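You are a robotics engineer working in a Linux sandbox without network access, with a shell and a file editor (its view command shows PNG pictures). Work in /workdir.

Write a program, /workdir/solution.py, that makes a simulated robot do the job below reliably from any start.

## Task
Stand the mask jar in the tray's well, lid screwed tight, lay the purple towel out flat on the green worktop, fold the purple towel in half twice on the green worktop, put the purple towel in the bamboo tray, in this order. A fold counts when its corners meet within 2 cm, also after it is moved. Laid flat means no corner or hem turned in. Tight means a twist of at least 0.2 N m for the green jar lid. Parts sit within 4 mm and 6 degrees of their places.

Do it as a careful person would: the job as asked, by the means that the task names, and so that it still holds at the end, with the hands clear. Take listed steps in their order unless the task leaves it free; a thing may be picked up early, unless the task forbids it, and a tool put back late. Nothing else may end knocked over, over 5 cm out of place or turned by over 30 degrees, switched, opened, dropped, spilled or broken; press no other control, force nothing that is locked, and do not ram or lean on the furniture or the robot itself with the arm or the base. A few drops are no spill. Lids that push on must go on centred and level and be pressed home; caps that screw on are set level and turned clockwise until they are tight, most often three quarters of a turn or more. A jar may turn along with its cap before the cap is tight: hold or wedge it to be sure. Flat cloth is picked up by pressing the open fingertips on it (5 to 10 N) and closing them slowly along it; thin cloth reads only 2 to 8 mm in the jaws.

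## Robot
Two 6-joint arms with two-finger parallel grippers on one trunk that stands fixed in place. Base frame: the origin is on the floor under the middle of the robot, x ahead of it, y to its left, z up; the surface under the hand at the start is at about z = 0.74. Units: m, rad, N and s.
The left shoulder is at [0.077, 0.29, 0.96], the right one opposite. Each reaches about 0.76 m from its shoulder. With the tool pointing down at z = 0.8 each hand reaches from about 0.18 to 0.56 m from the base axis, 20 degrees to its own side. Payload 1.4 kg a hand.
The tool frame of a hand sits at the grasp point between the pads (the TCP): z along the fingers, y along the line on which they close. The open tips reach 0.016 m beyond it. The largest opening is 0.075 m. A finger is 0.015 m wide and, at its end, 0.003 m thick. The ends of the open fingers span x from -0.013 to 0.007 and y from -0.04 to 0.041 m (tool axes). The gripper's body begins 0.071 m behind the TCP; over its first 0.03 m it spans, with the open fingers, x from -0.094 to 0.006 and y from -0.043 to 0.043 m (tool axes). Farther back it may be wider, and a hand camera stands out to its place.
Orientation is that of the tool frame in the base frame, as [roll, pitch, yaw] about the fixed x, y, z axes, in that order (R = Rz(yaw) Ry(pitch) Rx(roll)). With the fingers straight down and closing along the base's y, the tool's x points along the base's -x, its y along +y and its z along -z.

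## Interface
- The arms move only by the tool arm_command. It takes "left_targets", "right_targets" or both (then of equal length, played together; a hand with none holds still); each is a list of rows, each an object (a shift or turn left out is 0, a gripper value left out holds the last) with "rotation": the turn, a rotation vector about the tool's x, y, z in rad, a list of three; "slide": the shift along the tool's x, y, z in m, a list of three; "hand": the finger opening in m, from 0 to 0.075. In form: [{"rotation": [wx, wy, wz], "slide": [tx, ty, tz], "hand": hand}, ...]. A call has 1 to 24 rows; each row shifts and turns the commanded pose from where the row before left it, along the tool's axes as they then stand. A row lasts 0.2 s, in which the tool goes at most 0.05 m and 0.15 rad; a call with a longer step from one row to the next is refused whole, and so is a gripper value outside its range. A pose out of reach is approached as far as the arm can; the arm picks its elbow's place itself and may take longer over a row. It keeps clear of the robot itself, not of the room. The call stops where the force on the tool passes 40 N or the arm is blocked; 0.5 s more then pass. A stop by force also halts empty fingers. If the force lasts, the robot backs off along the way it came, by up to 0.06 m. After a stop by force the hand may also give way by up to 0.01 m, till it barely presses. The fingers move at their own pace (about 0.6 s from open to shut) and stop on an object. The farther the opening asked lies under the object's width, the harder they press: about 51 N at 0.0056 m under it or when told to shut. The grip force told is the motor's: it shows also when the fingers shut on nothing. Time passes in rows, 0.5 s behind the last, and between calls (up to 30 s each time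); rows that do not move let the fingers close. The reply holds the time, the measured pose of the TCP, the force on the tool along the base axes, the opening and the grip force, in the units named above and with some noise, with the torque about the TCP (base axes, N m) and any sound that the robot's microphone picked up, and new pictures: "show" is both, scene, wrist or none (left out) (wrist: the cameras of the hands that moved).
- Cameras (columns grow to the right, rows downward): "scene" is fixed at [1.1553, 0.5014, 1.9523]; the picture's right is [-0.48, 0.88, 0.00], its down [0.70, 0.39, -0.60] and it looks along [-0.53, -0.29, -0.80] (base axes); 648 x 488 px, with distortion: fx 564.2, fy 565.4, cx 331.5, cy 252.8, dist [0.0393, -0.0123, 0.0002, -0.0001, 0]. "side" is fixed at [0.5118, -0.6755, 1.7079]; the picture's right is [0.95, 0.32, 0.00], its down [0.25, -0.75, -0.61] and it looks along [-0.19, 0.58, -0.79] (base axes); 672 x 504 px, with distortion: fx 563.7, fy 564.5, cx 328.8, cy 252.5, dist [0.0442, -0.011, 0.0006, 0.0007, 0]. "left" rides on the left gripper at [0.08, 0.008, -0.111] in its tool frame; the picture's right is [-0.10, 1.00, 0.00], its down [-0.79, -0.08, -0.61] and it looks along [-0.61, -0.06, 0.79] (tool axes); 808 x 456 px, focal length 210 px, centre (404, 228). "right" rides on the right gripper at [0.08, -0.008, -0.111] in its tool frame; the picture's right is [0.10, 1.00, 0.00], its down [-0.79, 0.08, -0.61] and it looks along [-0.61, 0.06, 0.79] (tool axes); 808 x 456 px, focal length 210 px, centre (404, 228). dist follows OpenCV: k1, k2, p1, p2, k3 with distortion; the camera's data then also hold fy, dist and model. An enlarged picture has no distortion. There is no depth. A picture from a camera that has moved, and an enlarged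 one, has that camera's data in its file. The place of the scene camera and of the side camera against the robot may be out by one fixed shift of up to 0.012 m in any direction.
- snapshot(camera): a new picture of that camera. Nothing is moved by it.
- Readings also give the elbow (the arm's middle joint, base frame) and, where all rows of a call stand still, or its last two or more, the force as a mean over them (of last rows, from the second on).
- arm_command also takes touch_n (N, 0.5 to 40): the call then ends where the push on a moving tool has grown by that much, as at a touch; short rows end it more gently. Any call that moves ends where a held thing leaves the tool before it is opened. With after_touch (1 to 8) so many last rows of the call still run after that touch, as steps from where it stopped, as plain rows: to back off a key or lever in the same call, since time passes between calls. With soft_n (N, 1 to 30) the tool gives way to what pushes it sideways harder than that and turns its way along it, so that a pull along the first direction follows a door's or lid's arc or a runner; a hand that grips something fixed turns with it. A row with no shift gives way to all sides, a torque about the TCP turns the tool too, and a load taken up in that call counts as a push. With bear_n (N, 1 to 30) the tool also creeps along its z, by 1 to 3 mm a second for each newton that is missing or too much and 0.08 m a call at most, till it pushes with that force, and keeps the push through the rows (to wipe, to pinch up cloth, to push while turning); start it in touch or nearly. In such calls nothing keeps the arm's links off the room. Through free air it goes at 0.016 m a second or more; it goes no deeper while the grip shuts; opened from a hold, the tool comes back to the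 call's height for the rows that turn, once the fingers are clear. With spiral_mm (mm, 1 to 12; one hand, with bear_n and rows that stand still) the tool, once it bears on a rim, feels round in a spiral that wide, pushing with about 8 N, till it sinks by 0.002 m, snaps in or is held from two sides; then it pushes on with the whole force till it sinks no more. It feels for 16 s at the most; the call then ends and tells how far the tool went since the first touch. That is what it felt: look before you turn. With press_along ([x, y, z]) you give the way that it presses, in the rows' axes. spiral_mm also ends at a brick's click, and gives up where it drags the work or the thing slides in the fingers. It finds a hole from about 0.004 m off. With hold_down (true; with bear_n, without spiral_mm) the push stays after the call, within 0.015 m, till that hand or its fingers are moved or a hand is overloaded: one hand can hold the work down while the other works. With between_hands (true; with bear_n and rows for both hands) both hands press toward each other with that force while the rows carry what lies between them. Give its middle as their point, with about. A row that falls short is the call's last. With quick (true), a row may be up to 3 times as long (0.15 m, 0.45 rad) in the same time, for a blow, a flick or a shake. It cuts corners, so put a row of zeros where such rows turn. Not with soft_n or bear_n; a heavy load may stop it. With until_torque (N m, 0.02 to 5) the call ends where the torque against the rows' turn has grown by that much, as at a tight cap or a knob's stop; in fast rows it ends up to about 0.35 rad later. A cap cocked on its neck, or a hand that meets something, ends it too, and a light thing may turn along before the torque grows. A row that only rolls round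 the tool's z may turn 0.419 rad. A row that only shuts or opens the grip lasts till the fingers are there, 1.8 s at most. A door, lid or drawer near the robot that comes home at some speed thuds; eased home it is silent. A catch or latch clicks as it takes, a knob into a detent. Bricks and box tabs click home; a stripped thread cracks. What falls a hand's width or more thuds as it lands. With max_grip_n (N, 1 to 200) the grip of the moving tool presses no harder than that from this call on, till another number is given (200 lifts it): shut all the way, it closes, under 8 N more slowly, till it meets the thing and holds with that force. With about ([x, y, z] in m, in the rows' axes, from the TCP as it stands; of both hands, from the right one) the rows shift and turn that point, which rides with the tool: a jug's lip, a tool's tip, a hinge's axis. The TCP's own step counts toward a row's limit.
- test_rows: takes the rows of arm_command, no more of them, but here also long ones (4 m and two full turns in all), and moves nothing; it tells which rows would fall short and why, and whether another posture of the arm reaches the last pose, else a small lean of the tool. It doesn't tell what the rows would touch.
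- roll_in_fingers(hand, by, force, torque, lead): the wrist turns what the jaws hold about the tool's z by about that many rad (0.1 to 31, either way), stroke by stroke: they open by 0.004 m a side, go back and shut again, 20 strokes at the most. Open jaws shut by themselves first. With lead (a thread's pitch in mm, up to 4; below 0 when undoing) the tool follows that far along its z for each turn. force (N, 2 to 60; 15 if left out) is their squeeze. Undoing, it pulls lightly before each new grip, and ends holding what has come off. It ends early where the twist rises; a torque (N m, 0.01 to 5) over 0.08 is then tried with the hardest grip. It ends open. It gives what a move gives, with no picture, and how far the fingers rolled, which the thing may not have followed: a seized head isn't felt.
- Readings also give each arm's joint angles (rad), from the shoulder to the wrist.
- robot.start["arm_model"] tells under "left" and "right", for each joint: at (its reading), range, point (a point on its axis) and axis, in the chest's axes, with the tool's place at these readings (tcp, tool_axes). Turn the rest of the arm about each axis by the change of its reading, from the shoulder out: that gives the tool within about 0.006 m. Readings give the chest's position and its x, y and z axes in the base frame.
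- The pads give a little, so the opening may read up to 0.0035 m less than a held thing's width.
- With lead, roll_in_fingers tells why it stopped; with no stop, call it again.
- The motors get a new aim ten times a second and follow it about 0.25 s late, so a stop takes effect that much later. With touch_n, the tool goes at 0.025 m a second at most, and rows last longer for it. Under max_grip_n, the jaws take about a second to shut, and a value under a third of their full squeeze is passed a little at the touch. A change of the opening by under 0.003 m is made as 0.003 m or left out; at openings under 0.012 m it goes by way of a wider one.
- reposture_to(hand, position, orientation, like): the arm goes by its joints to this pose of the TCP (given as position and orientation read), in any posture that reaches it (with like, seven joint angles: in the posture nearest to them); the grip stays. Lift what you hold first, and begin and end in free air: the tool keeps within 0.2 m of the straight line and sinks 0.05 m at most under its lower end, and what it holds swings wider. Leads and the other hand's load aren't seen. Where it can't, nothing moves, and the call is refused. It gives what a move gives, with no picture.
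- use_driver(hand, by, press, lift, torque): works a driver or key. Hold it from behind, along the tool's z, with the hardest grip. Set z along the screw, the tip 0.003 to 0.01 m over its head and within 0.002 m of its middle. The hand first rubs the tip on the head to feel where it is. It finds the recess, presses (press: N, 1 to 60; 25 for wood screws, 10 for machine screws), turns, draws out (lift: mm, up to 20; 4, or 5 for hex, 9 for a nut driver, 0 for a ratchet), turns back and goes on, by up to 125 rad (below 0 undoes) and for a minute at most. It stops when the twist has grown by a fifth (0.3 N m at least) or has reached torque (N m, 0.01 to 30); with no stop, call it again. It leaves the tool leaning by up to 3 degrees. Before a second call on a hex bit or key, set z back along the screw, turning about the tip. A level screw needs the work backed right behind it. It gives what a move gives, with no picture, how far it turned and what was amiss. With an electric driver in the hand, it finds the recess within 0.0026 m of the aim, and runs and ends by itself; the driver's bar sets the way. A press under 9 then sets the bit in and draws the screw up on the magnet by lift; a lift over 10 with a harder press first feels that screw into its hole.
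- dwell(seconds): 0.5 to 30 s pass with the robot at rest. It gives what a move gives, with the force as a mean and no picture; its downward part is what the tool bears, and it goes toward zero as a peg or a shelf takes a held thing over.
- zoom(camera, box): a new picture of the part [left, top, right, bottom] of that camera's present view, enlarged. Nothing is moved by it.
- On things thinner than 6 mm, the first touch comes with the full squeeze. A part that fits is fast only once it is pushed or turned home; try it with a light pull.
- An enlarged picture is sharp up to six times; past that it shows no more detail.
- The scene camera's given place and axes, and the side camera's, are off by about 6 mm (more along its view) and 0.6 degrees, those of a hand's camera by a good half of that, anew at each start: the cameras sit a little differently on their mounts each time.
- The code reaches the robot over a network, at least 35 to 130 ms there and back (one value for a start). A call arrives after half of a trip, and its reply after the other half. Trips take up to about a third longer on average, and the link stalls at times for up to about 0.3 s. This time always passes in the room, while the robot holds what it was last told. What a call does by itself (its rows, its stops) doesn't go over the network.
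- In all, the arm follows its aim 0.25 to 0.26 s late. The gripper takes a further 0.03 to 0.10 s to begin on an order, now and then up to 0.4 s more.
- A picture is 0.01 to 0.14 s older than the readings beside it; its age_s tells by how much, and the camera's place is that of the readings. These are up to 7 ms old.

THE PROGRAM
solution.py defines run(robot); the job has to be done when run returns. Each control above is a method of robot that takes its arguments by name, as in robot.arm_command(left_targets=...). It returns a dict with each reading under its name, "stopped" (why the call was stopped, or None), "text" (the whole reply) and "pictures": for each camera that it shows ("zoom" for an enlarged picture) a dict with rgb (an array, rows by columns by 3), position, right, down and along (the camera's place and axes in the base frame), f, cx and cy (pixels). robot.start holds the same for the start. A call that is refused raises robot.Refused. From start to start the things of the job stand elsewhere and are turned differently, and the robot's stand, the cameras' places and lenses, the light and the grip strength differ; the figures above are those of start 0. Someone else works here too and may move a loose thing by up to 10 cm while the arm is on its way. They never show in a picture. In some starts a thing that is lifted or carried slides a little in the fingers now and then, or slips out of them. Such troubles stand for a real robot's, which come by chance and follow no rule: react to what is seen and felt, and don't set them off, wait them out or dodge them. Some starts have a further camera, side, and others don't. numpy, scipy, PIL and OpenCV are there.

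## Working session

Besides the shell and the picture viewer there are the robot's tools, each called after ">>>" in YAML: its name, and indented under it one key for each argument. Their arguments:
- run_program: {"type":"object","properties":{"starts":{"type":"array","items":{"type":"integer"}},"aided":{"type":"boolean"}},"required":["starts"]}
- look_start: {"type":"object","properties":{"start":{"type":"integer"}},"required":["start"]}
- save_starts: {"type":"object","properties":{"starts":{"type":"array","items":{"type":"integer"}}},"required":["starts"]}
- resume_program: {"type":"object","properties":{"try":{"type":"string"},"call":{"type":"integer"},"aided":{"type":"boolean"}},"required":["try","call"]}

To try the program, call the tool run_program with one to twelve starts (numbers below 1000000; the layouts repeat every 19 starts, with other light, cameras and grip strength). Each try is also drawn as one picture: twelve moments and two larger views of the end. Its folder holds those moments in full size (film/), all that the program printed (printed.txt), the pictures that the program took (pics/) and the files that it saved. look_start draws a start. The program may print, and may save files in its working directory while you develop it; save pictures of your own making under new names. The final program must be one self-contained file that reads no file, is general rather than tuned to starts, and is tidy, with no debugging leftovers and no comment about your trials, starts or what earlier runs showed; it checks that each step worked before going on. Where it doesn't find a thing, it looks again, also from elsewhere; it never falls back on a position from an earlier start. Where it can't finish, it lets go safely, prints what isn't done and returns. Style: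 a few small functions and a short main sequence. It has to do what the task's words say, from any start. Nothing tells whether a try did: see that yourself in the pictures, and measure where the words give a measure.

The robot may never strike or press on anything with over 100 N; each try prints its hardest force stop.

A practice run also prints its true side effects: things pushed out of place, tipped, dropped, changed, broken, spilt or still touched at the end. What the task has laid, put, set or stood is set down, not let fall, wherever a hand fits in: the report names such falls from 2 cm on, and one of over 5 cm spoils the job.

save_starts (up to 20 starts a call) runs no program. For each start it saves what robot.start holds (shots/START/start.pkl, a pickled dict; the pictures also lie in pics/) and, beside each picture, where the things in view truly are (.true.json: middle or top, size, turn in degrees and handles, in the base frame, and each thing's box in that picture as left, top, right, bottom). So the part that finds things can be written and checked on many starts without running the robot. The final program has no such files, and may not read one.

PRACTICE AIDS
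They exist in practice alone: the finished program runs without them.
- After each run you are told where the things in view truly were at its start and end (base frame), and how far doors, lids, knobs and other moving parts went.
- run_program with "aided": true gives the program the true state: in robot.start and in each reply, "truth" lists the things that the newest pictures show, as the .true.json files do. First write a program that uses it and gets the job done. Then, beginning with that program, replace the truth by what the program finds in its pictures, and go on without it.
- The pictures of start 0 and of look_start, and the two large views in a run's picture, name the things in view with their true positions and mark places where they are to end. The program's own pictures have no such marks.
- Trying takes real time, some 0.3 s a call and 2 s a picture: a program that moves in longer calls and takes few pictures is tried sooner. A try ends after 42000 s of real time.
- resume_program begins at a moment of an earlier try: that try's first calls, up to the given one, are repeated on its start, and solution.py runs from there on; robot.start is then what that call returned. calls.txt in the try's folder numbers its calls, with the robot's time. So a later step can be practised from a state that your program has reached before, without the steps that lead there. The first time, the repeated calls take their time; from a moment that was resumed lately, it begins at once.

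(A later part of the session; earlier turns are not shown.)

```bash
cd /workdir/dev; wc -l parts/*; cat parts/f_fold.py
```

```text
  323 parts/a_motion.py
  355 parts/b_vision.py
  151 parts/c_things.py
  430 parts/d_jar.py
  328 parts/e_towel.py
  355 parts/f_fold.py
    5 parts/z_trace.py
 1947 total


# ---------------------------------------------------------------- folding the towel

ADVANCE = {"left": ([0.144, 0.149], [0.0085, 0.026]),       # how far the crease lies from the far edge,
           "right": ([0.1345, 0.149], [0.0, 0.025])}        # and how far the hand has to go on for that


def find_corner(body, arm, point, way, height, reach=0.075):
    """Just where the corner is that points along a way and is expected within reach of a point."""
    view = look(body, arm, [at(point + 0.08 * corner, height) for corner in CORNERS])
    tip = Shape(body, [view], height, Grid(point - reach, point + reach, 0.0006)).tip(way)
    trace("corner", view, tip, height)
    if abs(tip - point).max() > 0.8 * reach:
        raise Failed("the towel isn't where it was seen")
    return tip


def ease(body, goals):
    """Brings the fingertips to their points, heights and axes, making up for how far the soft arms have stayed off."""
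    poses = {arm: fingertips(*goal) for arm, goal in goals.items()}
    poses = {arm: [(place + arm.aimed[0] - arm.pose[0], axes)] for arm, (place, axes) in poses.items()}
    if body.move(poses, step=0.015, rest=2) or not all(map(holds_cloth, goals)):
        raise Failed("the towel was lost on the way")


def tips_place(arm):
    place, axes = arm.pose
    return (place + TIP * axes[:, 2])[:2]


def take_near_edge(body, shape):
    """Pinches both near corners, each with one finger on the worktop beside it.
    Gives how far to the left of the edge's middle each hand holds it."""
    angle, _, tips, _ = shape.survey()
    left, near = toward(angle + np.pi / 2), dict(zip(body.arms, tips[[3, 0]]))
    axes = {arm: facing(angle - arm.sign * np.pi / 2, 0, arm.sign * 0.06) for arm in body.arms}
    inset = {arm: 0.006 * toward(angle) - arm.sign * 0.022 * left for arm in body.arms}
    body.travel({arm: fingertips(near[arm] + inset[arm], 0.06, axes[arm]) for arm in body.arms}, 0.1, hand=0.055, rest=2)
    near = {arm: find_corner(body, arm, near[arm], angle + arm.sign * 2.36, 0.006) for arm in body.arms}
    press_on(body, {arm: (near[arm] + inset[arm], axes[arm]) for arm in body.arms}, 0.055, 8)
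    held = {arm: (tips_place(arm) - sum(near.values()) / 2) @ left for arm in body.arms}
    shut_on(body, body.arms)
    return held


def first_fold(body, shape):
    """Draws the towel nearer, and carries its near edge over till the crease has rolled to the middle.
    The upper half is set a little to the left, since the second fold will draw it to the right."""
    held, x, y = take_near_edge(body, shape), max(0.46, body.worktop.near + 0.2), shape.points[:, 1].mean()
    lead(body, {arm: [(point, height, facing(-arm.sign * np.pi / 2)) for point, height in (
        (tips_place(arm), 0.025), ([x - 0.2, y + held[arm]], 0.095))] for arm in body.arms}, rest=2)
    far, behind = {arm: np.array([x, y + arm.sign * LENGTH / 2]) for arm in body.arms}, dict.fromkeys(body.arms, 0.052)
    for step in range(3):
        far = {arm: find_corner(body, arm, far[arm], arm.sign * 0.785, 0.005) for arm in body.arms}
        trace("far", tw(body))
        left = unit(far[body.left] - far[body.right])
        ahead, goals = left[::-1] * [1, -1], {}
        for arm in body.arms:
            if step:
                crease = find_corner(body, arm, far[arm] - WIDTH / 2 * ahead, arm.sign * 2.6, 0.006)
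                trace("crease", (far[arm] - crease) @ ahead, behind[arm])
                behind[arm] -= np.interp((far[arm] - crease) @ ahead, *ADVANCE[arm.side])
            place = sum(far.values()) / 2 + (held[arm] + 0.0085 - arm.sign * 0.001) * left - behind[arm] * ahead
            goals[arm] = place, facing(heading(-arm.sign * left))
        if not step:
            lead(body, {arm: [(place - by * ahead, height, axes) for by, height in ((0.08, 0.089), (0.035, 0.068), (0.01, 0.05))]
                        for arm, (place, axes) in goals.items()}, step=0.02, rest=2)
        ease(body, {arm: (place, 0.045, axes) for arm, (place, axes) in goals.items()})
    trace("creases", far, ahead)
    ease(body, {arm: (place + 0.009 * ahead, 0.029, axes) for arm, (place, axes) in goals.items()})
    trace("landed", *(tips_place(arm) - goals[arm][0] for arm in body.arms), tw(body))
    body.grip(body.arms, OPEN)
    trace("pairs", "open")
    body.move({arm: [shifted(arm.aimed, [*(0.04 * ahead), height]) for height in (0, 0.06)] for arm in body.arms}, step=0.015)
    trace("pairs", "FOLD1")


def from_above(body, corner, height):
    """The right hand's camera looks straight down on a corner of the towel; gives its view and the shape in it."""
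    body.travel({body.right: in_front((at(corner + [0.08, 0], 0.14), facing()))}, rest=2)
    view = look(body, body.right, [at(corner + 0.05 * one, height) for one in CORNERS])
    return view, Shape(body, [view], height, Grid(corner - 0.05, corner + 0.05, 0.0006))


def strip_is_true(body, shape):
    """Whether the towel is folded in half, with its right corners meeting; the left ones are measured after the second fold."""
    if abs(shape.size() - STRIP).max() > 0.02:
        return False
    angle = shape.rectangle((WIDTH / 2, LENGTH))[1]
    shape = from_above(body, shape.tip(angle - 0.785), 0.01)[1]
    trace("strip", shape.tip(angle - 0.3) - shape.tip(angle - 1.2))
    return norm(shape.tip(angle - 0.3) - shape.tip(angle - 1.2)) - 0.002 < MEET


def look_level(body, point, yaw, distance=0.21, height=0.04):
    """The left hand's camera looks toward a point from just over the worktop."""
    axes = facing(yaw, 0.87)
    body.travel({body.left: (at(point - distance * toward(yaw), 0.041) - axes @ CAMERA, axes)}, 0.07, hand=OPEN, rest=2)
    return look(body, body.left, [at(point + 0.035 * corner, level) for corner in CORNERS for level in (0, height)])


def foremost(view, y, low, high):
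    """How far forward the cloth reaches between two heights, taking it to lie in the upright plane at y."""
    rays = view.rays(np.moveaxis(np.indices(view.rgb.shape[:2])[::-1], 0, -1))
    x, _, height = np.moveaxis(view.place + rays * (y - view.place[1]) / rays[..., 1:2] - TOP * UP, -1, 0)
    cloth = ndimage.binary_opening(is_towel(view) & view.clear, iterations=2)
    return max(x[largest(cloth & (low < height) & (height < high))], default=np.nan)


def shortfall(body, corner):
    """How far the end in the right hand has to go forward to come down on a corner; nothing if they don't show together."""
    view = look_level(body, corner, -1.45, 0.25, 0.11)
    short = foremost(view, corner[1], -0.02, 0.016) - foremost(view, tips_place(body.right)[1], 0.058, 0.15) - 0.004
    trace("beyond", -0.004 - short, view)
    return short if abs(short) < 0.04 else 0.0


def take_end(body, shape):
    """The right hand pinches the strip's right end, with one finger on the worktop beside it."""
    arm, angle = body.right, shape.rectangle((WIDTH / 2, LENGTH))[1]
    corner, inset = shape.tip(angle - 1.1), 0.005 * toward(angle + np.pi / 2) - 0.055 * toward(angle)
    axes = facing(angle, 0.15, 0.1)
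    body.travel({arm: fingertips(corner + inset, 0.07, axes)}, 0.1, hand=OPEN, rest=2)
    pinch(body, {arm: (find_corner(body, arm, corner, angle - 1.25, 0.007) + inset, axes)}, OPEN, 11, layers=2)


def turn_over(body, goal):
    axes = facing(0, 0.15)
    lead(body, {body.right: [(goal - [0, by], height, axes) for by, height in ((0.05, 0.094), (0.012, 0.055))]}, step=0.02, rest=2)


def land(body, goal):
    """Lowers the turned end, and opens the upper finger: the end uncurls and leans on the lower one."""
    arm, axes = body.right, facing(0, 0.15, -0.7)
    lead(body, {arm: [(goal - [0, 0.008], 0.036, axes)]}, step=0.02, rest=2)
    for height in 0.031, 0.026:
        ease(body, {arm: (goal, height, axes)})
    trace("landed", tips_place(arm) - goal, goal)
    body.go(arm, shifted(arm.aimed, -0.018 * axes[:, 1]), step=0.006, hand=(0.012, 0.05), rest=2)
    trace("stack", "open")


def second_fold(body, shape):
    """The right hand draws the strip toward itself and turns its end over. Pinched up, that end is curled;
    so it is let uncurl and taken again, and then laid on the other end while the left hand's camera watches."""
    take_end(body, shape)
    arm, axes = body.right, facing(0, 0.15)
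    x, rim = tips_place(arm)[0], body.tray.middle[1] + 0.095
    lead(body, {arm: [(tips_place(arm), 0.025, axes), ([x, rim], 0.115, axes), ([x, rim - 0.05], 0.175, axes),
                      ([x, rim + 0.1], 0.14, axes)]}, rest=2)
    corner = find_corner(body, arm, np.array([x + 0.045, rim + 0.255]), 0.785, 0.013)
    goal = corner - [0.06, 0.05]
    turn_over(body, goal)
    land(body, goal)
    body.go(arm, shifted(arm.aimed, 0.018 * arm.aimed[1][:, 1]), step=0.006, hand=(0.05, 0.014), rest=0)
    shut_on(body, [arm])
    ease(body, {arm: (goal, 0.055, axes)})
    corner = find_corner(body, arm, corner, 1.1, 0.013, 0.035)
    for step in range(2):
        length = (corner - find_corner(body, arm, corner - [0, LENGTH / 2], -1.2, 0.015))[1]
        trace("crease2", length, goal - corner, tw(body))
        goal = goal + [0.6 * shortfall(body, corner) if step else 0, np.clip(1.7 * (length - 0.2185), 0, 0.03)]
        ease(body, {arm: (goal, 0.055, axes)})
    trace("creases2", corner)
    body.go(body.left, shifted(body.left.aimed, [0, 0.1, 0.06]), rest=0)
    land(body, goal + [0, 0.012])
    body.go(arm, shifted(arm.aimed, [0, 0.04, 0.005]), shifted(arm.aimed, [0, 0.05, 0.06]), step=0.015)
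    trace("stack", "FOLD2")
    return corner


def stacked_corners(body, point):
    """Where the folded towel's four corners lie, and how unsure each is. Three level views give the cloth's
    foremost point at each height; at the end of a layer, that point stays the same over a few millimetres."""
    rest(body, [body.right])
    views = [look_level(body, point, yaw) for yaw in (-1.2, -0.8, -0.4)]
    masks = [largest(ndimage.median_filter(view.tint[..., 1] < -0.27, 5)) for view in views]
    grid, tips = Grid(point - 0.04, point + 0.04, 0.0005), np.full((41, 2), np.nan)
    for level in range(40):
        solid = grid.points[np.min([grid.warp(view, mask, level / 1000) for view, mask in zip(views, masks)], axis=0) > 0.5]
        if len(solid):
            tips[level] = solid[solid.sum(1) > solid.sum(1).max() - 0.0014].mean(0)
    flaws = np.convolve(np.fmin(norm(np.diff(tips, axis=0)), 0.003), [1, 1])
    levels = min(([a, b, c, d] for a in range(1, 6) for b in range(a + 4, 13) for c in range(b + 4, 30) for d in range(c + 5, 40)),
                 key=lambda four: flaws[four].sum())
    trace("four", views, point, tips[levels], levels)
    return tips[levels], flaws[levels]


def corners_meet(body, point):
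    """Whether the four corners meet with something to spare for the move; less is asked to spare each time the towel is folded anew."""
    corners, flaws = stacked_corners(body, point)
    apart, spare = norm(corners[:, None] - corners).max(), 0.85 ** body.foldings
    trace("meet", apart, np.ptp(corners[:, 1]), flaws[1:].sum(), spare)
    return apart < MEET - 0.003 * spare and np.ptp(corners[:, 1]) < MEET - 0.007 * spare and flaws[1:].sum() * spare ** 2 < 0.0034


def unfold(body, corner):
    """Takes the two uppermost corners of the folded towel, one after the other, and lays it out by them."""
    rest(body)
    point, axes = corner - 0.026, facing(-np.pi / 4)
    pinch_top(body, body.right, point, axes, 0.032, layers=5)
    lead(body, {body.right: [(point - 0.03, 0.08, axes), (point - [0.09, 0.17], 0.08, facing())]})
    trace("shot")
    pinch_top(body, body.left, point + 0.004, axes, 0.038, layers=5)
    lay_out(body, 0.21, 1, 0.9)


# ---------------------------------------------------------------- putting the towel in the tray

DRAWING = [(0.16, 0.06), (0.12, 0.073), (0.06, 0.077), (0.02, 0.07),
           (-0.032, 0.035)]         # the hand's way into the tray: how far left of its middle, and how high


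def shove(body, start, goal, yaws, layers=4):
    """Presses on the folded towel and slides it from one point and yaw to another."""
    arm = body.right
    press_on(body, {arm: (start, facing(yaws[0]))}, OPEN, 5, layers)
    body.go(arm, *(pressing(arm, point, facing(yaw), 5, layers) for point, yaw in zip(np.linspace(start, goal, 5), np.linspace(*yaws, 5))),
            step=0.02)
    body.go(arm, raised(arm.aimed, 0.08))
    trace("stack", "SHOVED")


def draw_into_tray(body, middle):
    """Takes the folded towel by its closed side and draws it over the rim."""
    arm, tray, angle = body.right, body.tray, body.closed + np.pi / 2
    point = middle + (PACKET[0] / 2 - 0.021) * toward(body.closed) - 0.03 * toward(angle)
    pinch(body, {arm: (point, facing(angle, 0, 0.15))}, OPEN, 12, layers=2)
    goal = tray.hollow - 0.018 * tray.along
    way = [(goal + by * tray.left, height, facing(tray.angle - 0.12)) for by, height in DRAWING]
    lead(body, {arm: [(point, 0.025, facing(angle)), *way]}, step=0.02, rest=2)
    trace("drawn", arm)
    body.grip([arm], OPEN)
    body.go(arm, *(shifted(arm.aimed, [*(-0.03 * tray.left), height]) for height in (0.012, 0.08)), step=0.015)
    trace("stack", "END")


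def square_against_wall(body, shape):
    """Crossing the rim draws the lower layers out; the wall beside the open side pushes them back."""
    tray = body.tray
    point, gap = shape.points.mean(0) - 0.02 * tray.left, HOLLOW[1] / 2 - ((shape.outline - tray.hollow) @ tray.left).max()
    body.squarings += 1
    shove(body, point, point + (gap + 0.03) * tray.left, [tray.angle + np.pi / 2] * 2, layers=6)


def setback(view, shape, tip):
    """How far the top layer's edge lies ahead of the nearest corner. Each edge shows as a line along which its shadow ends."""
    light = np.log(shape.grid.warp(view, view.rgb.sum(2), 0.028) + 1)
    rise = ndimage.gaussian_filter(light, 1.5, order=(1, 0)) * ndimage.binary_erosion(shape.mask, iterations=5)
    lines = np.array([np.outer(np.linspace(0.008, 0.04, 30), [slant, -1]) for slant in np.arange(-0.5, 0.5, 0.02)])
    steps = np.arange(0, 0.04, 0.0005)
    rises = np.array([shape.grid.read(rise, tip + [step, 0] + lines).mean(1).max() for step in steps])
    return steps[(rises > 0.045) & (rises == ndimage.maximum_filter1d(rises, 15))].max(initial=0)


def corners_still_meet(body, shape):
    """Whether the corners that show from above meet, with the folded towel in the tray."""
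    angle = body.tray.angle
    view, shape = from_above(body, shape.tip(angle + 2.36), 0.022)
    nearest, leftmost = shape.tip(angle + 2.79), shape.tip(angle + 1.82)
    ahead, aside = leftmost - nearest
    trace("stair", view, nearest - leftmost, setback(view, shape, nearest))
    return np.hypot(max(ahead, setback(view, shape, nearest) + 0.0025), aside) < MEET


def stow_step(body, shape):
    """Takes the next step in putting the folded towel in the tray; gives whether it lies there."""
    tray, (corners, angle) = body.tray, shape.rectangle(PACKET)
    middle, beside = corners.mean(0), tray.hollow + 0.24 * tray.left
    body.closed += wrap(2 * (angle - body.closed)) / 2
    swing = wrap(tray.angle - np.pi / 2 - body.closed)
    over = (abs((shape.outline - tray.hollow) @ np.c_[tray.along, tray.left]) - HOLLOW / 2).max()
    trace("stow", over, shape.size(), swing)
    if over < 0.007 and body.squarings < (1 if shape.size()[0] < 0.141 else 2):
        square_against_wall(body, shape)
    elif over < 0.007:
        if corners_still_meet(body, shape):
            return True
        print("The corners have come apart: the towel is folded anew.")
        body.folds = 0
    elif norm(middle - tray.hollow) < 0.06:
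        shove(body, middle, tray.hollow, (0, swing), layers=6)
    elif tray.outside(shape.outline).min() < -0.01:
        body.folds = 0
    elif norm(middle - beside) < 0.03 and abs(swing) < 0.2:
        draw_into_tray(body, middle)
    else:
        shove(body, middle, beside, (np.pi / 4 - swing / 2, np.pi / 4 + swing / 2))
        body.closed += swing
    return False


# ---------------------------------------------------------------- the job

def towel_step(body):
    """Looks how the towel lies and takes the next step; gives whether it lies in the tray, folded twice."""
    shape = see_towel(body, (0.004, 0.008, 0.015)[body.folds])
    if body.folds and not (strip_is_true(body, shape) if body.folds == 1 else abs(shape.size() - PACKET).max() < 0.04):
        print("The fold is not true: the towel is spread out again.")
        trace("REDO", shape.size())
        body.folds = 0
    if body.folds == 2:
        return stow_step(body, shape)
    if body.folds == 1:
        corner = second_fold(body, shape)
        body.folds, body.closed, body.squarings = 2 if corners_meet(body, corner) else 0, np.pi, 0
        if not body.folds:
            print("The corners don't meet closely enough: the towel is folded anew.")
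            unfold(body, corner)
    elif lies_flat(body, shape):
        trace("FLAT")
        first_fold(body, shape)
        body.folds, body.tried, body.foldings = 1, [], body.foldings + 1
    else:
        spread_step(body, shape)
    return False


def persist(body, step, tidy, times):
    """Repeats a step till it says that its part of the job is done; gives whether it did."""
    body.troubled = untidy = False
    for _ in range(times):
        try:
            if untidy:
                tidy(body)
            untidy = False
            if step(body):
                rest(body)
                return True
        except (Failed, body.robot.Refused, ValueError, IndexError, cv2.error) as mishap:
            print("Trying again:", mishap)
            trace("FAILED", mishap)
            body.troubled = untidy = True
            body.searching = isinstance(mishap, Missing)
    with suppress(Failed, body.robot.Refused):
        tidy(body)
        rest(body)
    return False


PARTS = [("finding the worktop and the tray", survey, rest, 3),
         ("screwing the lid tight and standing the jar in the well", jar_step, put_back, 16),
         ("laying the towel flat, folding it twice and putting it in the tray", towel_step, lay_down, 80),
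         ("making sure that the jar still stands in the well", jar_step, put_back, 5)]


def run(robot):
    body = Body(robot)
    for number, (_, *how) in enumerate(PARTS):
        if not persist(body, *how):
            print("Not done:", "; ".join(part[0] for part in PARTS[number:]))
            return
    print("The closed jar stands in the well, and the folded towel lies in the tray.")
```

```bash
cd /workdir/dev; cat v38.py; cat build.py; cat ed.py; cat lay4.py; cat sh.py; for s in 419 420; do echo == $s; cat /workdir/runs/136_start$s/printed.txt; ls /workdir/runs/136_start$s; done
```

```text
import sys,glob,types,json
from util import *
from lib import *
b=types.SimpleNamespace(worktop=types.SimpleNamespace(room=lambda p:np.ones(p.shape[:-1])))
ims=[]
for d in sorted(glob.glob(f'/workdir/runs/{sys.argv[1]}_start*')):
    js=sorted(glob.glob(d+'/pics/*zoom.json'),key=lambda p:int(p.split('/')[-1].split('_')[0]))
    for p in js[::-1]:
        j=json.load(open(p))
        if j['position'][1]<-0.15 and j['position'][2]>0.96 and j['position'][0]<0.4: break
    v=View.__new__(View);v.rgb=cv2.imread(p[:-4]+'png')[...,::-1].copy();v.focal=j['f'];v.centre=np.array([j['cx'],j['cy']])-.5
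    v.place=np.array(j['position']);v.axes=square_up(np.c_[j['right'],j['down'],j['along']])
    H,W=v.rgb.shape[:2];v.arm=types.SimpleNamespace(colour=np.median(chroma(v.rgb)[H//2:,-W//5:].reshape(-1,2),0))
    c=v.place[:2];s=Shape(b,[v],0.022,Grid(c-0.1,c+0.1,0.001));c=s.tip(2.36);s=Shape(b,[v],0.022,Grid(c-0.05,c+0.05,0.0006))
    t1,t2=s.tip(2.79),s.tip(1.82);sb=setback(v,s,t1)
    print(d[-3:],np.round((t1-t2)*1e3,1),round(norm(t1-t2)*1e3,1),round(sb*1e3,1))
    I=np.ascontiguousarray(s.grid.warp(v,v.rgb,0.022).astype(np.uint8));I=cv2.resize(I,None,fx=1.3,fy=1.3)
    for q in (t1,t2,t1+[sb,0]): cv2.circle(I,tuple((s.grid.index(q)[::-1]*1.3).astype(int).tolist()),3,(255,255,0),1)
    ims.append(I[::-1,::-1])
montage(ims,6,'/workdir/pics/m.png')
import sys,glob,re
files=sorted(glob.glob('/workdir/dev/parts/*.py'))
src=''.join(open(f).read() for f in files)
open('/workdir/dev/lib.py','w').write(src)
if sys.argv[1:]==['final']:
    s=re.sub(r'^ +trace\(.*\)\n','',''.join(open(f).read() for f in files[:-1]),flags=re.M)
    assert 'trace' not in s and 'P2' not in s;compile(s,'s','exec')
    open('/workdir/solution.py','w').write(s)
elif len(sys.argv)>1:
    open('/workdir/solution.py','w').write(src+''.join(open('/workdir/dev/'+f).read() for f in sys.argv[1:]))
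def sub(f,old,new):
    f='parts/'+f if '_' in f[:2] else f
    s=open(f).read();assert s.count(old)==1,(f,old,s.count(old));open(f,'w').write(s.replace(old,new))
def between(f,a,b,new):
    f='parts/'+f if '_' in f[:2] else f
    s=open(f).read();i=s.index(a);j=s.index(b,i) if b else len(s);open(f,'w').write(s[:i]+new+s[j:])
import sys,glob,re,numpy as np,ast
from lay import spread
f=lambda v:'(%3d,%3d)'%tuple(v[:2])
def parse(run):
    out=[]
    for d in sorted(glob.glob(f'/workdir/runs/{run}_start*')):
        cur=None
        for l in open(d+'/dev.txt'):
            if 'PARAMS' in l: cur=dict(d=d.split('start')[-1],n=int(l.split()[0]),k=int(l.split()[2]));out.append(cur)
            if cur is None: continue
            m=re.search(r'^(\d+) LAY (\w+) (.*)',l)
            if m: cur[m[2]]=np.array(ast.literal_eval(m[3]),float);cur['n'+m[2]]=int(m[1])
            m=re.search(r'^(\d+) meet (.*)',l)
            if m: cur['meet']=[float(x)*1e3 for x in m[2].split()[:3]]
            if re.search(r'^\d+ stair \[',l): cur['stair']=l.split('stair')[1].strip()
    return out
if __name__=='__main__':
  for c in parse(sys.argv[1]):
    if 'F2' not in c: continue
    print(c['d'],c['nF2'],c['k'],'m %2.0f %2.0f %.1f'%tuple(c['meet']),end=' ')
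    for k in('F2','IN','SQ'):
        if k not in c: continue
        p=c[k];d=p[1:]-p[0]
        if k=='F2': d=np.c_[-d[:,1],d[:,0]]
        print('|',''.join(map(f,d)),'%2d'%spread(p),end=' ')
    print(c.get('nSQ',''),'SH2' if 'SH2' in c else '',c.get('stair',''),c['SQ'][:,2].astype(int) if 'SQ' in c else '')
import sys,glob,re,numpy as np,ast
from lay import spread
f=lambda v:'(%3d,%3d)'%tuple(v[:2])
for run in sys.argv[1:]:
  rows=[]
  for d in sorted(glob.glob(f'/workdir/runs/{run}_start*')):
    F2=None;gap=0;pin=None;w=None;cur=None
    for l in open(d+'/dev.txt'):
        m=re.search(r'^(\d+) LAY (\w+) (.*)',l)
        g=re.search(r' (pinch|drawn) r \[(-?\d+) (-?\d+) (-?\d+)\].*Fz (-?[\d.]+) gap ([\d.]+)',l)
        if g and g[1]=='pinch': pin=[float(x) for x in g.groups()[1:]]
        if g and g[1]=='drawn': gap=float(g[6])
        if m:
            p=np.array(ast.literal_eval(m[3]),float);e=(p[1:]-p[0])[:,:2]
            if m[2]=='F2': F2=np.c_[-e[:,1],e[:,0]];s2=spread(p);cur=None
            if m[2]=='IN': q=np.diff(np.r_[[[0,0]],e-F2],axis=0);cur=[gap,pin[4],pin[3],d.split('start')[1],m[1],q,s2,spread(p),[]];rows.append(cur)
            if m[2] in('SH1','SH2','SQ','SQ2') and cur: cur[-1].append(int(spread(p)))
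  print('RUN',run)
  for r in sorted(rows,key=lambda r:r[0]): print('%4.1f %4.1f F%4.1f %s@%-4s'%tuple(r[:5]),''.join(map(f,r[5])),'%2d %2d'%(r[6],r[7]),r[8])
  A=np.array([r[5] for r in rows]);print('mean',''.join(map(f,A.mean(0))),'sd',''.join(map(f,A.std(0))))
== 419
Trying again: the jar isn't where it was seen
Trying again: a hand was stopped on its way
The corners don't meet closely enough: the towel is folded anew.
The corners don't meet closely enough: the towel is folded anew.
Trying again: the towel was not found
Trying again: the fingers missed the towel
The corners have come apart: the towel is folded anew.
The corners don't meet closely enough: the towel is folded anew.
The closed jar stands in the well, and the folded towel lies in the tray.
calls.txt
film
film.png
pics
printed.txt
solution.py
== 420
The corners don't meet closely enough: the towel is folded anew.
The corners don't meet closely enough: the towel is folded anew.
The closed jar stands in the well, and the folded towel lies in the tray.
calls.txt
film
film.png
pics
printed.txt
solution.py
```

```bash
cd /workdir/dev; python3 v38.py 136; cat parts/a_motion.py
```

```text
412 [-11.5  -8. ] 14.0 10.0
413 [-2.2 -1.7] 2.7 12.5
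414 [-16.5 -12. ] 20.5 11.0
415 [-3.9 -1.9] 4.3 9.0
416 [-6.9 -4.6] 8.3 13.5
417 [-14.9  -8.9] 17.4 11.0
418 [-5.2 -2.6] 5.8 7.5
419 [-6.8 -3. ] 7.4 10.0
420 [-2.2 -2. ] 3.0 2.0
421 [-16.5  -7. ] 17.9 14.0
422 [-8.2 -4. ] 9.1 14.5
423 [-1.5 -0.8] 1.7 10.0
"""Close the mask jar and stand it in the tray's well; spread the towel, fold it twice and lay it in the tray."""
from contextlib import suppress
from functools import cached_property
from itertools import combinations

import cv2
import numpy as np
from scipy import ndimage
from scipy.spatial.transform import Rotation

TOP = 0.74                      # height of the worktop
BAR = 0.15                      # how far forward the robot's own frame reaches
TIP = 0.016                     # how far the fingertips reach beyond the TCP
OPEN = 0.075
JOINTS = [0, 1, 3, 4, 5, 6]     # the readings that belong to real joints
STRAIGHTEST = 0.55              # the least elbow reading that is used
UP = np.array([0.0, 0.0, 1.0])
CORNERS = np.array([[-1, -1], [1, -1], [1, 1], [-1, 1]])        # near right, far right, far left, near left
CAMERA = np.array([0.08, 0.0, -0.111])      # in the tool's axes, like the corners of the gripper's body, camera and wrist
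HAND = np.array([[x, side * y, z] for side in (-1, 1) for x, y, z in (
    (-0.096, 0.05, -0.07), (-0.096, 0.05, -0.11), (0.1, 0.03, -0.098), (0.1, 0.03, -0.13), (-0.08, 0.03, -0.24))])


class Failed(Exception):
    """A step could not be done."""


class Missing(Failed):
    """A thing was not found."""


class Unreachable(Failed):
    """An arm can't take a pose."""


# ---------------------------------------------------------------- geometry

def turn(vector):
    return cv2.Rodrigues(np.asarray(vector, float))[0]


def turn_between(first, second):
    return Rotation.from_matrix(second @ first.T).as_rotvec()


def facing(yaw=0.0, pitch=0.0, roll=0.0):
    """Fingers down, the camera looking toward yaw; pitch swings the fingertips that way."""
    return turn([0, 0, yaw]) @ turn([0, -pitch, 0]) @ turn([roll, 0, 0]) @ np.diag([-1.0, 1.0, -1.0])


def at(point, height):
    """The place that lies by height over the worktop at a point of it."""
    return np.array([point[0], point[1], TOP + height])


def norm(vector):
    return np.linalg.norm(vector, axis=-1)


def unit(vector):
    return vector / np.maximum(norm(vector), 1e-9)[..., None]


def heading(vector):
    return np.arctan2(vector[1], vector[0])


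def toward(angle):
    return np.array([np.cos(angle), np.sin(angle)])


def wrap(angle):
    return (angle + np.pi) % (2 * np.pi) - np.pi


def shifted(pose, shift):
    return pose[0] + shift, pose[1]


def backed_off(pose, by):
    return shifted(pose, -by * pose[1][:, 2])


def raised(pose, height):
    return shifted(pose, max(0, TOP + height - pose[0][2]) * UP)


def in_front(pose):
    """The pose, moved out to where the hand can turn clear of the robot's frame."""
    return shifted(pose, [max(0, BAR + 0.12 - pose[0][0]), 0, 0])


def square_up(matrix):
    u, _, v = np.linalg.svd(matrix)
    return u @ v


# ---------------------------------------------------------------- arms

class Arm:
    """One arm's kinematics, with the errors of its readings: joint zeros, base place and tilt, camera mount."""

    def __init__(self, side, start):
        model = start["arm_model"][side]
        chest = np.array(start["chest position"])
        self.side, self.sign = side, 1 if side == "left" else -1
        self.zero = np.array(model["at"])[JOINTS]
        self.limits = np.array(model["range"])[JOINTS]
        self.points = np.array(model["point"])[JOINTS] + chest
        self.axes = unit(np.array(model["axis"])[JOINTS])
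        self.tool = np.array(model["tcp"]) + chest, square_up(np.array(model["tool_axes"]).T)
        self.errors = np.zeros(17)
        self.read(start)
        self.aim, self.lost, self.load, self.misses = self.measured, False, None, 0

    def read(self, reply):
        self.reply = reply
        self.joints = np.array(reply[self.side + "_joint angles"])[JOINTS]
        self.measured = (np.array(reply[self.side + "_position"]),
                         Rotation.from_euler("xyz", reply[self.side + "_orientation"]).as_matrix())
        self.gap = reply[self.side + "_finger_gap"]

    def chain(self, joints):
        axes, shift, points, ways = np.eye(3), np.zeros(3), [], []
        for point, axis, angle in zip(self.points, self.axes, joints - self.zero):
            points.append(axes @ point + shift)
            ways.append(axes @ axis)
            step = turn(axis * angle)
            shift, axes = shift + axes @ (point - step @ point), axes @ step
        return axes @ self.tool[0] + shift, axes @ self.tool[1], np.array(points), np.array(ways)

    def corrected(self, joints, place, axes, errors, mount=False):
        """Where a frame that rides on the hand truly is, given where it was read."""
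        read, true = self.chain(joints), self.chain(joints + errors[:6])
        place, axes = read[1].T @ (place - read[0]), read[1].T @ axes
        if mount:
            place, axes = place + errors[11:14], turn(errors[14:17]) @ axes
        tilt = turn([*errors[9:11], 0])
        place = true[0] + true[1] @ place - self.points[0]
        return self.points[0] + errors[6:9] + tilt @ place, tilt @ true[1] @ axes

    @property
    def pose(self):
        return self.corrected(self.joints, *self.measured, self.errors)

    def solve(self, place, axes):
        """The joint readings at which the tool truly has this pose, or None where it is out of reach."""
        tilt = turn([*self.errors[9:11], 0])
        place, axes = self.points[0] + tilt.T @ (place - self.points[0] - self.errors[6:9]), tilt.T @ axes
        wrist = place - 0.044 * axes[:, 0] - 0.186 * axes[:, 2] - self.points[0]
        swing = heading(wrist)
        x, y, z = (turn([0, 0, -swing]) @ axes).T
        joints = np.array([-self.sign * swing, 0.5, 1.5, 1.0 - np.arctan2(z[0], -z[2]),
                           np.pi / 2 - self.sign * np.arcsin(z[1]), self.sign * np.arctan2(-x[1], y[1])])
        for _ in range(30):
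            now, now_axes, points, ways = self.chain(joints)
            miss = np.r_[place - now, turn_between(now_axes, axes)]
            if norm(miss) < 1e-5:
                joints = joints - self.errors[:6]
                inside = (joints > self.limits[:, 0] + 0.04) & (joints < self.limits[:, 1] - 0.04)
                return joints if inside.all() and joints[2] > STRAIGHTEST else None
            slope = np.c_[np.cross(ways, now - points), ways].T
            step = np.linalg.solve(slope.T @ slope + 1e-6 * np.eye(6), slope.T @ miss)
            joints = joints + step * min(1.0, 0.4 / abs(step).max())
        return None

    def reaches(self, *poses):
        return all(self.solve(*pose) is not None for pose in poses)

    def lean(self, place, axes):
        """The axes with the fingertips swung outward or inward no more than it takes to reach the place."""
        out = unit((place - self.points[0]) * [1, 1, 0])
        for angle in np.r_[0:1.7:0.04, -0.04:-0.8:-0.04]:
            if self.reaches((place + 0.012 * angle * out, swung := turn(angle * np.cross(out, UP)) @ axes), (place, swung)):
                return swung
        raise Unreachable(f"the {self.side} hand can't reach {np.round(place, 2)}")

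    def command(self, pose):
        """What the arm has to be told for the tool to take a true pose."""
        return self.chain(self.solve(pose[0], self.lean(*pose)))[:2]

    @property
    def aimed(self):
        return self.corrected(self.joints, *self.aim, self.errors)

    def give(self, place, force):
        """How far below a surface the soft arm has to be aimed to press on it with this force."""
        return force * max(0.22, norm(place[:2] - self.points[1, :2])) ** 2 / 60


def blend(first, second, share):
    return first[0] + share * (second[0] - first[0]), turn(share * turn_between(first[1], second[1])) @ first[1]


def fill_in(paths, step, swing):
    """The arms' paths with poses put between, so that they keep pace and go by no more than step and swing at a time."""
    poses = {arm: [path[0]] for arm, path in paths.items()}
    for goals in zip(*paths.values()):
        legs = {arm: (poses[arm][-1], goal) for arm, goal in zip(paths, goals)}
        count = max(max(norm(goal[0] - last[0]) / step, norm(turn_between(last[1], goal[1])) / swing) for last, goal in legs.values())
        count = int(np.ceil(count - 0.01))
        for arm, leg in legs.items():
            poses[arm] += [blend(*leg, (i + 1) / count) for i in range(count)]
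    return poses


def rows_through(poses):
    return [{"slide": ((goal[0] - place) @ axes).tolist(), "rotation": (turn_between(axes, goal[1]) @ axes).tolist()}
            for (place, axes), goal in zip(poses, poses[1:])]


class Body:
    """The robot, moved in true poses, and what it knows of the job."""

    def __init__(self, robot):
        self.robot, self.reply = robot, robot.start
        self.left, self.right = self.arms = Arm("left", robot.start), Arm("right", robot.start)
        self.worktop, self.tray, self.views = None, None, []
        self.troubled = False       # whether the last step went wrong
        self.searching = False      # whether it missed a thing, so that the next look is taken from elsewhere too
        self.tight = False          # whether the lid has been screwed tight
        self.tried = []             # for each time the towel was laid out: how much of it lay open, and the edge taken
        self.folds = 0              # how many folds the towel has now
        self.foldings = 0           # how often its folding was begun
        self.squarings = 0          # how often it was pushed against the tray's wall
        self.closed = np.pi         # the way that the folded towel's closed long side looks

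    def other(self, arm):
        return self.right if arm is self.left else self.left

    def take(self, reply):
        self.reply = reply
        for arm in self.arms:
            arm.read(reply)
        return reply

    def send(self, rows, **options):
        """Plays rows for one or both arms; gives why they were cut short, or None."""
        for first in range(0, max(map(len, rows.values())), 24):
            targets = {arm.side + "_targets": part[first:first + 24] for arm, part in rows.items()}
            try:
                reply = self.take(self.robot.arm_command(**targets, **options))
                stopped = reply["stopped"] or "approached as far as" in reply["text"]
            except self.robot.Refused as refusal:
                stopped = str(refusal)
            if stopped:
                for arm in self.arms:
                    arm.aim, arm.lost = arm.measured, True
                return stopped
        return None

    def move(self, paths, step=0.035, hand=None, rest=1, **options):
        """Takes the arms through their poses together. hand: an opening, or those at the start and the end."""
        paths = fill_in({arm: [arm.aimed, *path] for arm, path in paths.items()}, step, step / 0.27)
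        paths = fill_in({arm: [arm.aim, *map(arm.command, path[1:])] for arm, path in paths.items()}, 0.049, 0.147)
        rows = {arm: rows_through(path) for arm, path in paths.items()}
        for arm, part in rows.items():
            arm.aim = paths[arm][-1]
            if hand is not None:
                for row, opening in zip(part, np.linspace(*np.broadcast_to(hand, 2), len(part) + 1)[1:]):
                    row["hand"] = float(opening)
        return self.send({arm: part + [{}] * rest for arm, part in rows.items()}, **options)

    def go(self, arm, *poses, **options):
        return self.move({arm: poses}, **options)

    def grip(self, arms, opening, force=200):
        return self.send({arm: [{"hand": opening}] for arm in arms}, max_grip_n=force)

    def settle(self, arm, *poses):
        """Goes through the poses, each time making up for how far the soft arm stayed off the one before."""
        for place, axes in poses:
            aimed, now = arm.aimed, arm.pose
            if self.go(arm, (place + aimed[0] - now[0], aimed[1] @ now[1].T @ axes), step=0.02, rest=2):
                raise Failed(f"the {arm.side} hand met something")

    def travel(self, goals, height=0.14, **options):
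        """Takes the hands up to a height, across, and down to their goals."""
        for arm in goals:
            if arm.lost:
                self.renew_aim(arm)
        ways = {arm: [raised(arm.aimed, 0.07), in_front(raised(arm.aimed, height)), in_front(raised(goal, height)),
                      raised(goal, 0.07), goal] for arm, goal in goals.items()}
        if self.move(ways, **options):
            raise Failed("a hand was stopped on its way")

    def renew_aim(self, arm):
        """After a stop the commanded pose isn't known exactly: this takes the hand into free air and sets it anew."""
        for aside in [0, 0, 0], [0, 0.06 * arm.sign, 0], [0.05, 0, 0]:
            with suppress(Unreachable):
                if not self.go(arm, start := shifted(arm.aimed, aside), in_front(raised(start, 0.09))):
                    break
        if norm(arm.pose[0] - self.other(arm).pose[0]) < 0.3:
            with suppress(Unreachable):
                self.go(arm, shifted(arm.aimed, [0, 0.06 * arm.sign, 0]))
        self.by_joints(arm, arm.aim, arm.joints)

    def by_joints(self, arm, aim, like):
        """Sets the commanded pose outright; the arm goes there by its joints, in the posture most like the given one."""
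        angles = Rotation.from_matrix(aim[1]).as_euler("xyz")
        try:
            self.take(self.robot.reposture_to(hand=arm.side, position=aim[0].tolist(), orientation=angles.tolist(),
                                              like=np.insert(like, 2, 0).tolist()))
            arm.aim, arm.lost = aim, False
        except self.robot.Refused:
            arm.aim, arm.lost = arm.measured, True

    def fits(self, arm, *poses):
        """Whether the arm reaches the poses with its hand clear of the furniture, the tray and the robot itself."""
        corners = np.concatenate([place + HAND @ axes.T - TOP * UP for place, axes in poses])
        x, y, height = corners.T
        beyond = np.maximum(y - self.worktop.left, self.worktop.right - y)
        needed = np.select([x > self.worktop.far - 0.01, beyond > 0.12, beyond > 0, norm(corners[:, :2] - self.tray.well) < 0.065,
                            self.tray.outside(corners[:, :2]) < 0.02], [np.inf, 0.2, 0.09, 0.07, 0.038], 0.012)
        if (height < needed).any() or not arm.reaches(*poses):
            return False
        if x.min() > BAR + 0.03 and min(norm(pose[0] - self.other(arm).pose[0]) for pose in poses) > 0.25:
            return True
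        try:
            rows = rows_through([arm.aim, *map(arm.command, [in_front(poses[0]), *poses])])
        except Failed:
            return False
        return "short" not in self.robot.test_rows(**{arm.side + "_targets": rows})["text"]
```

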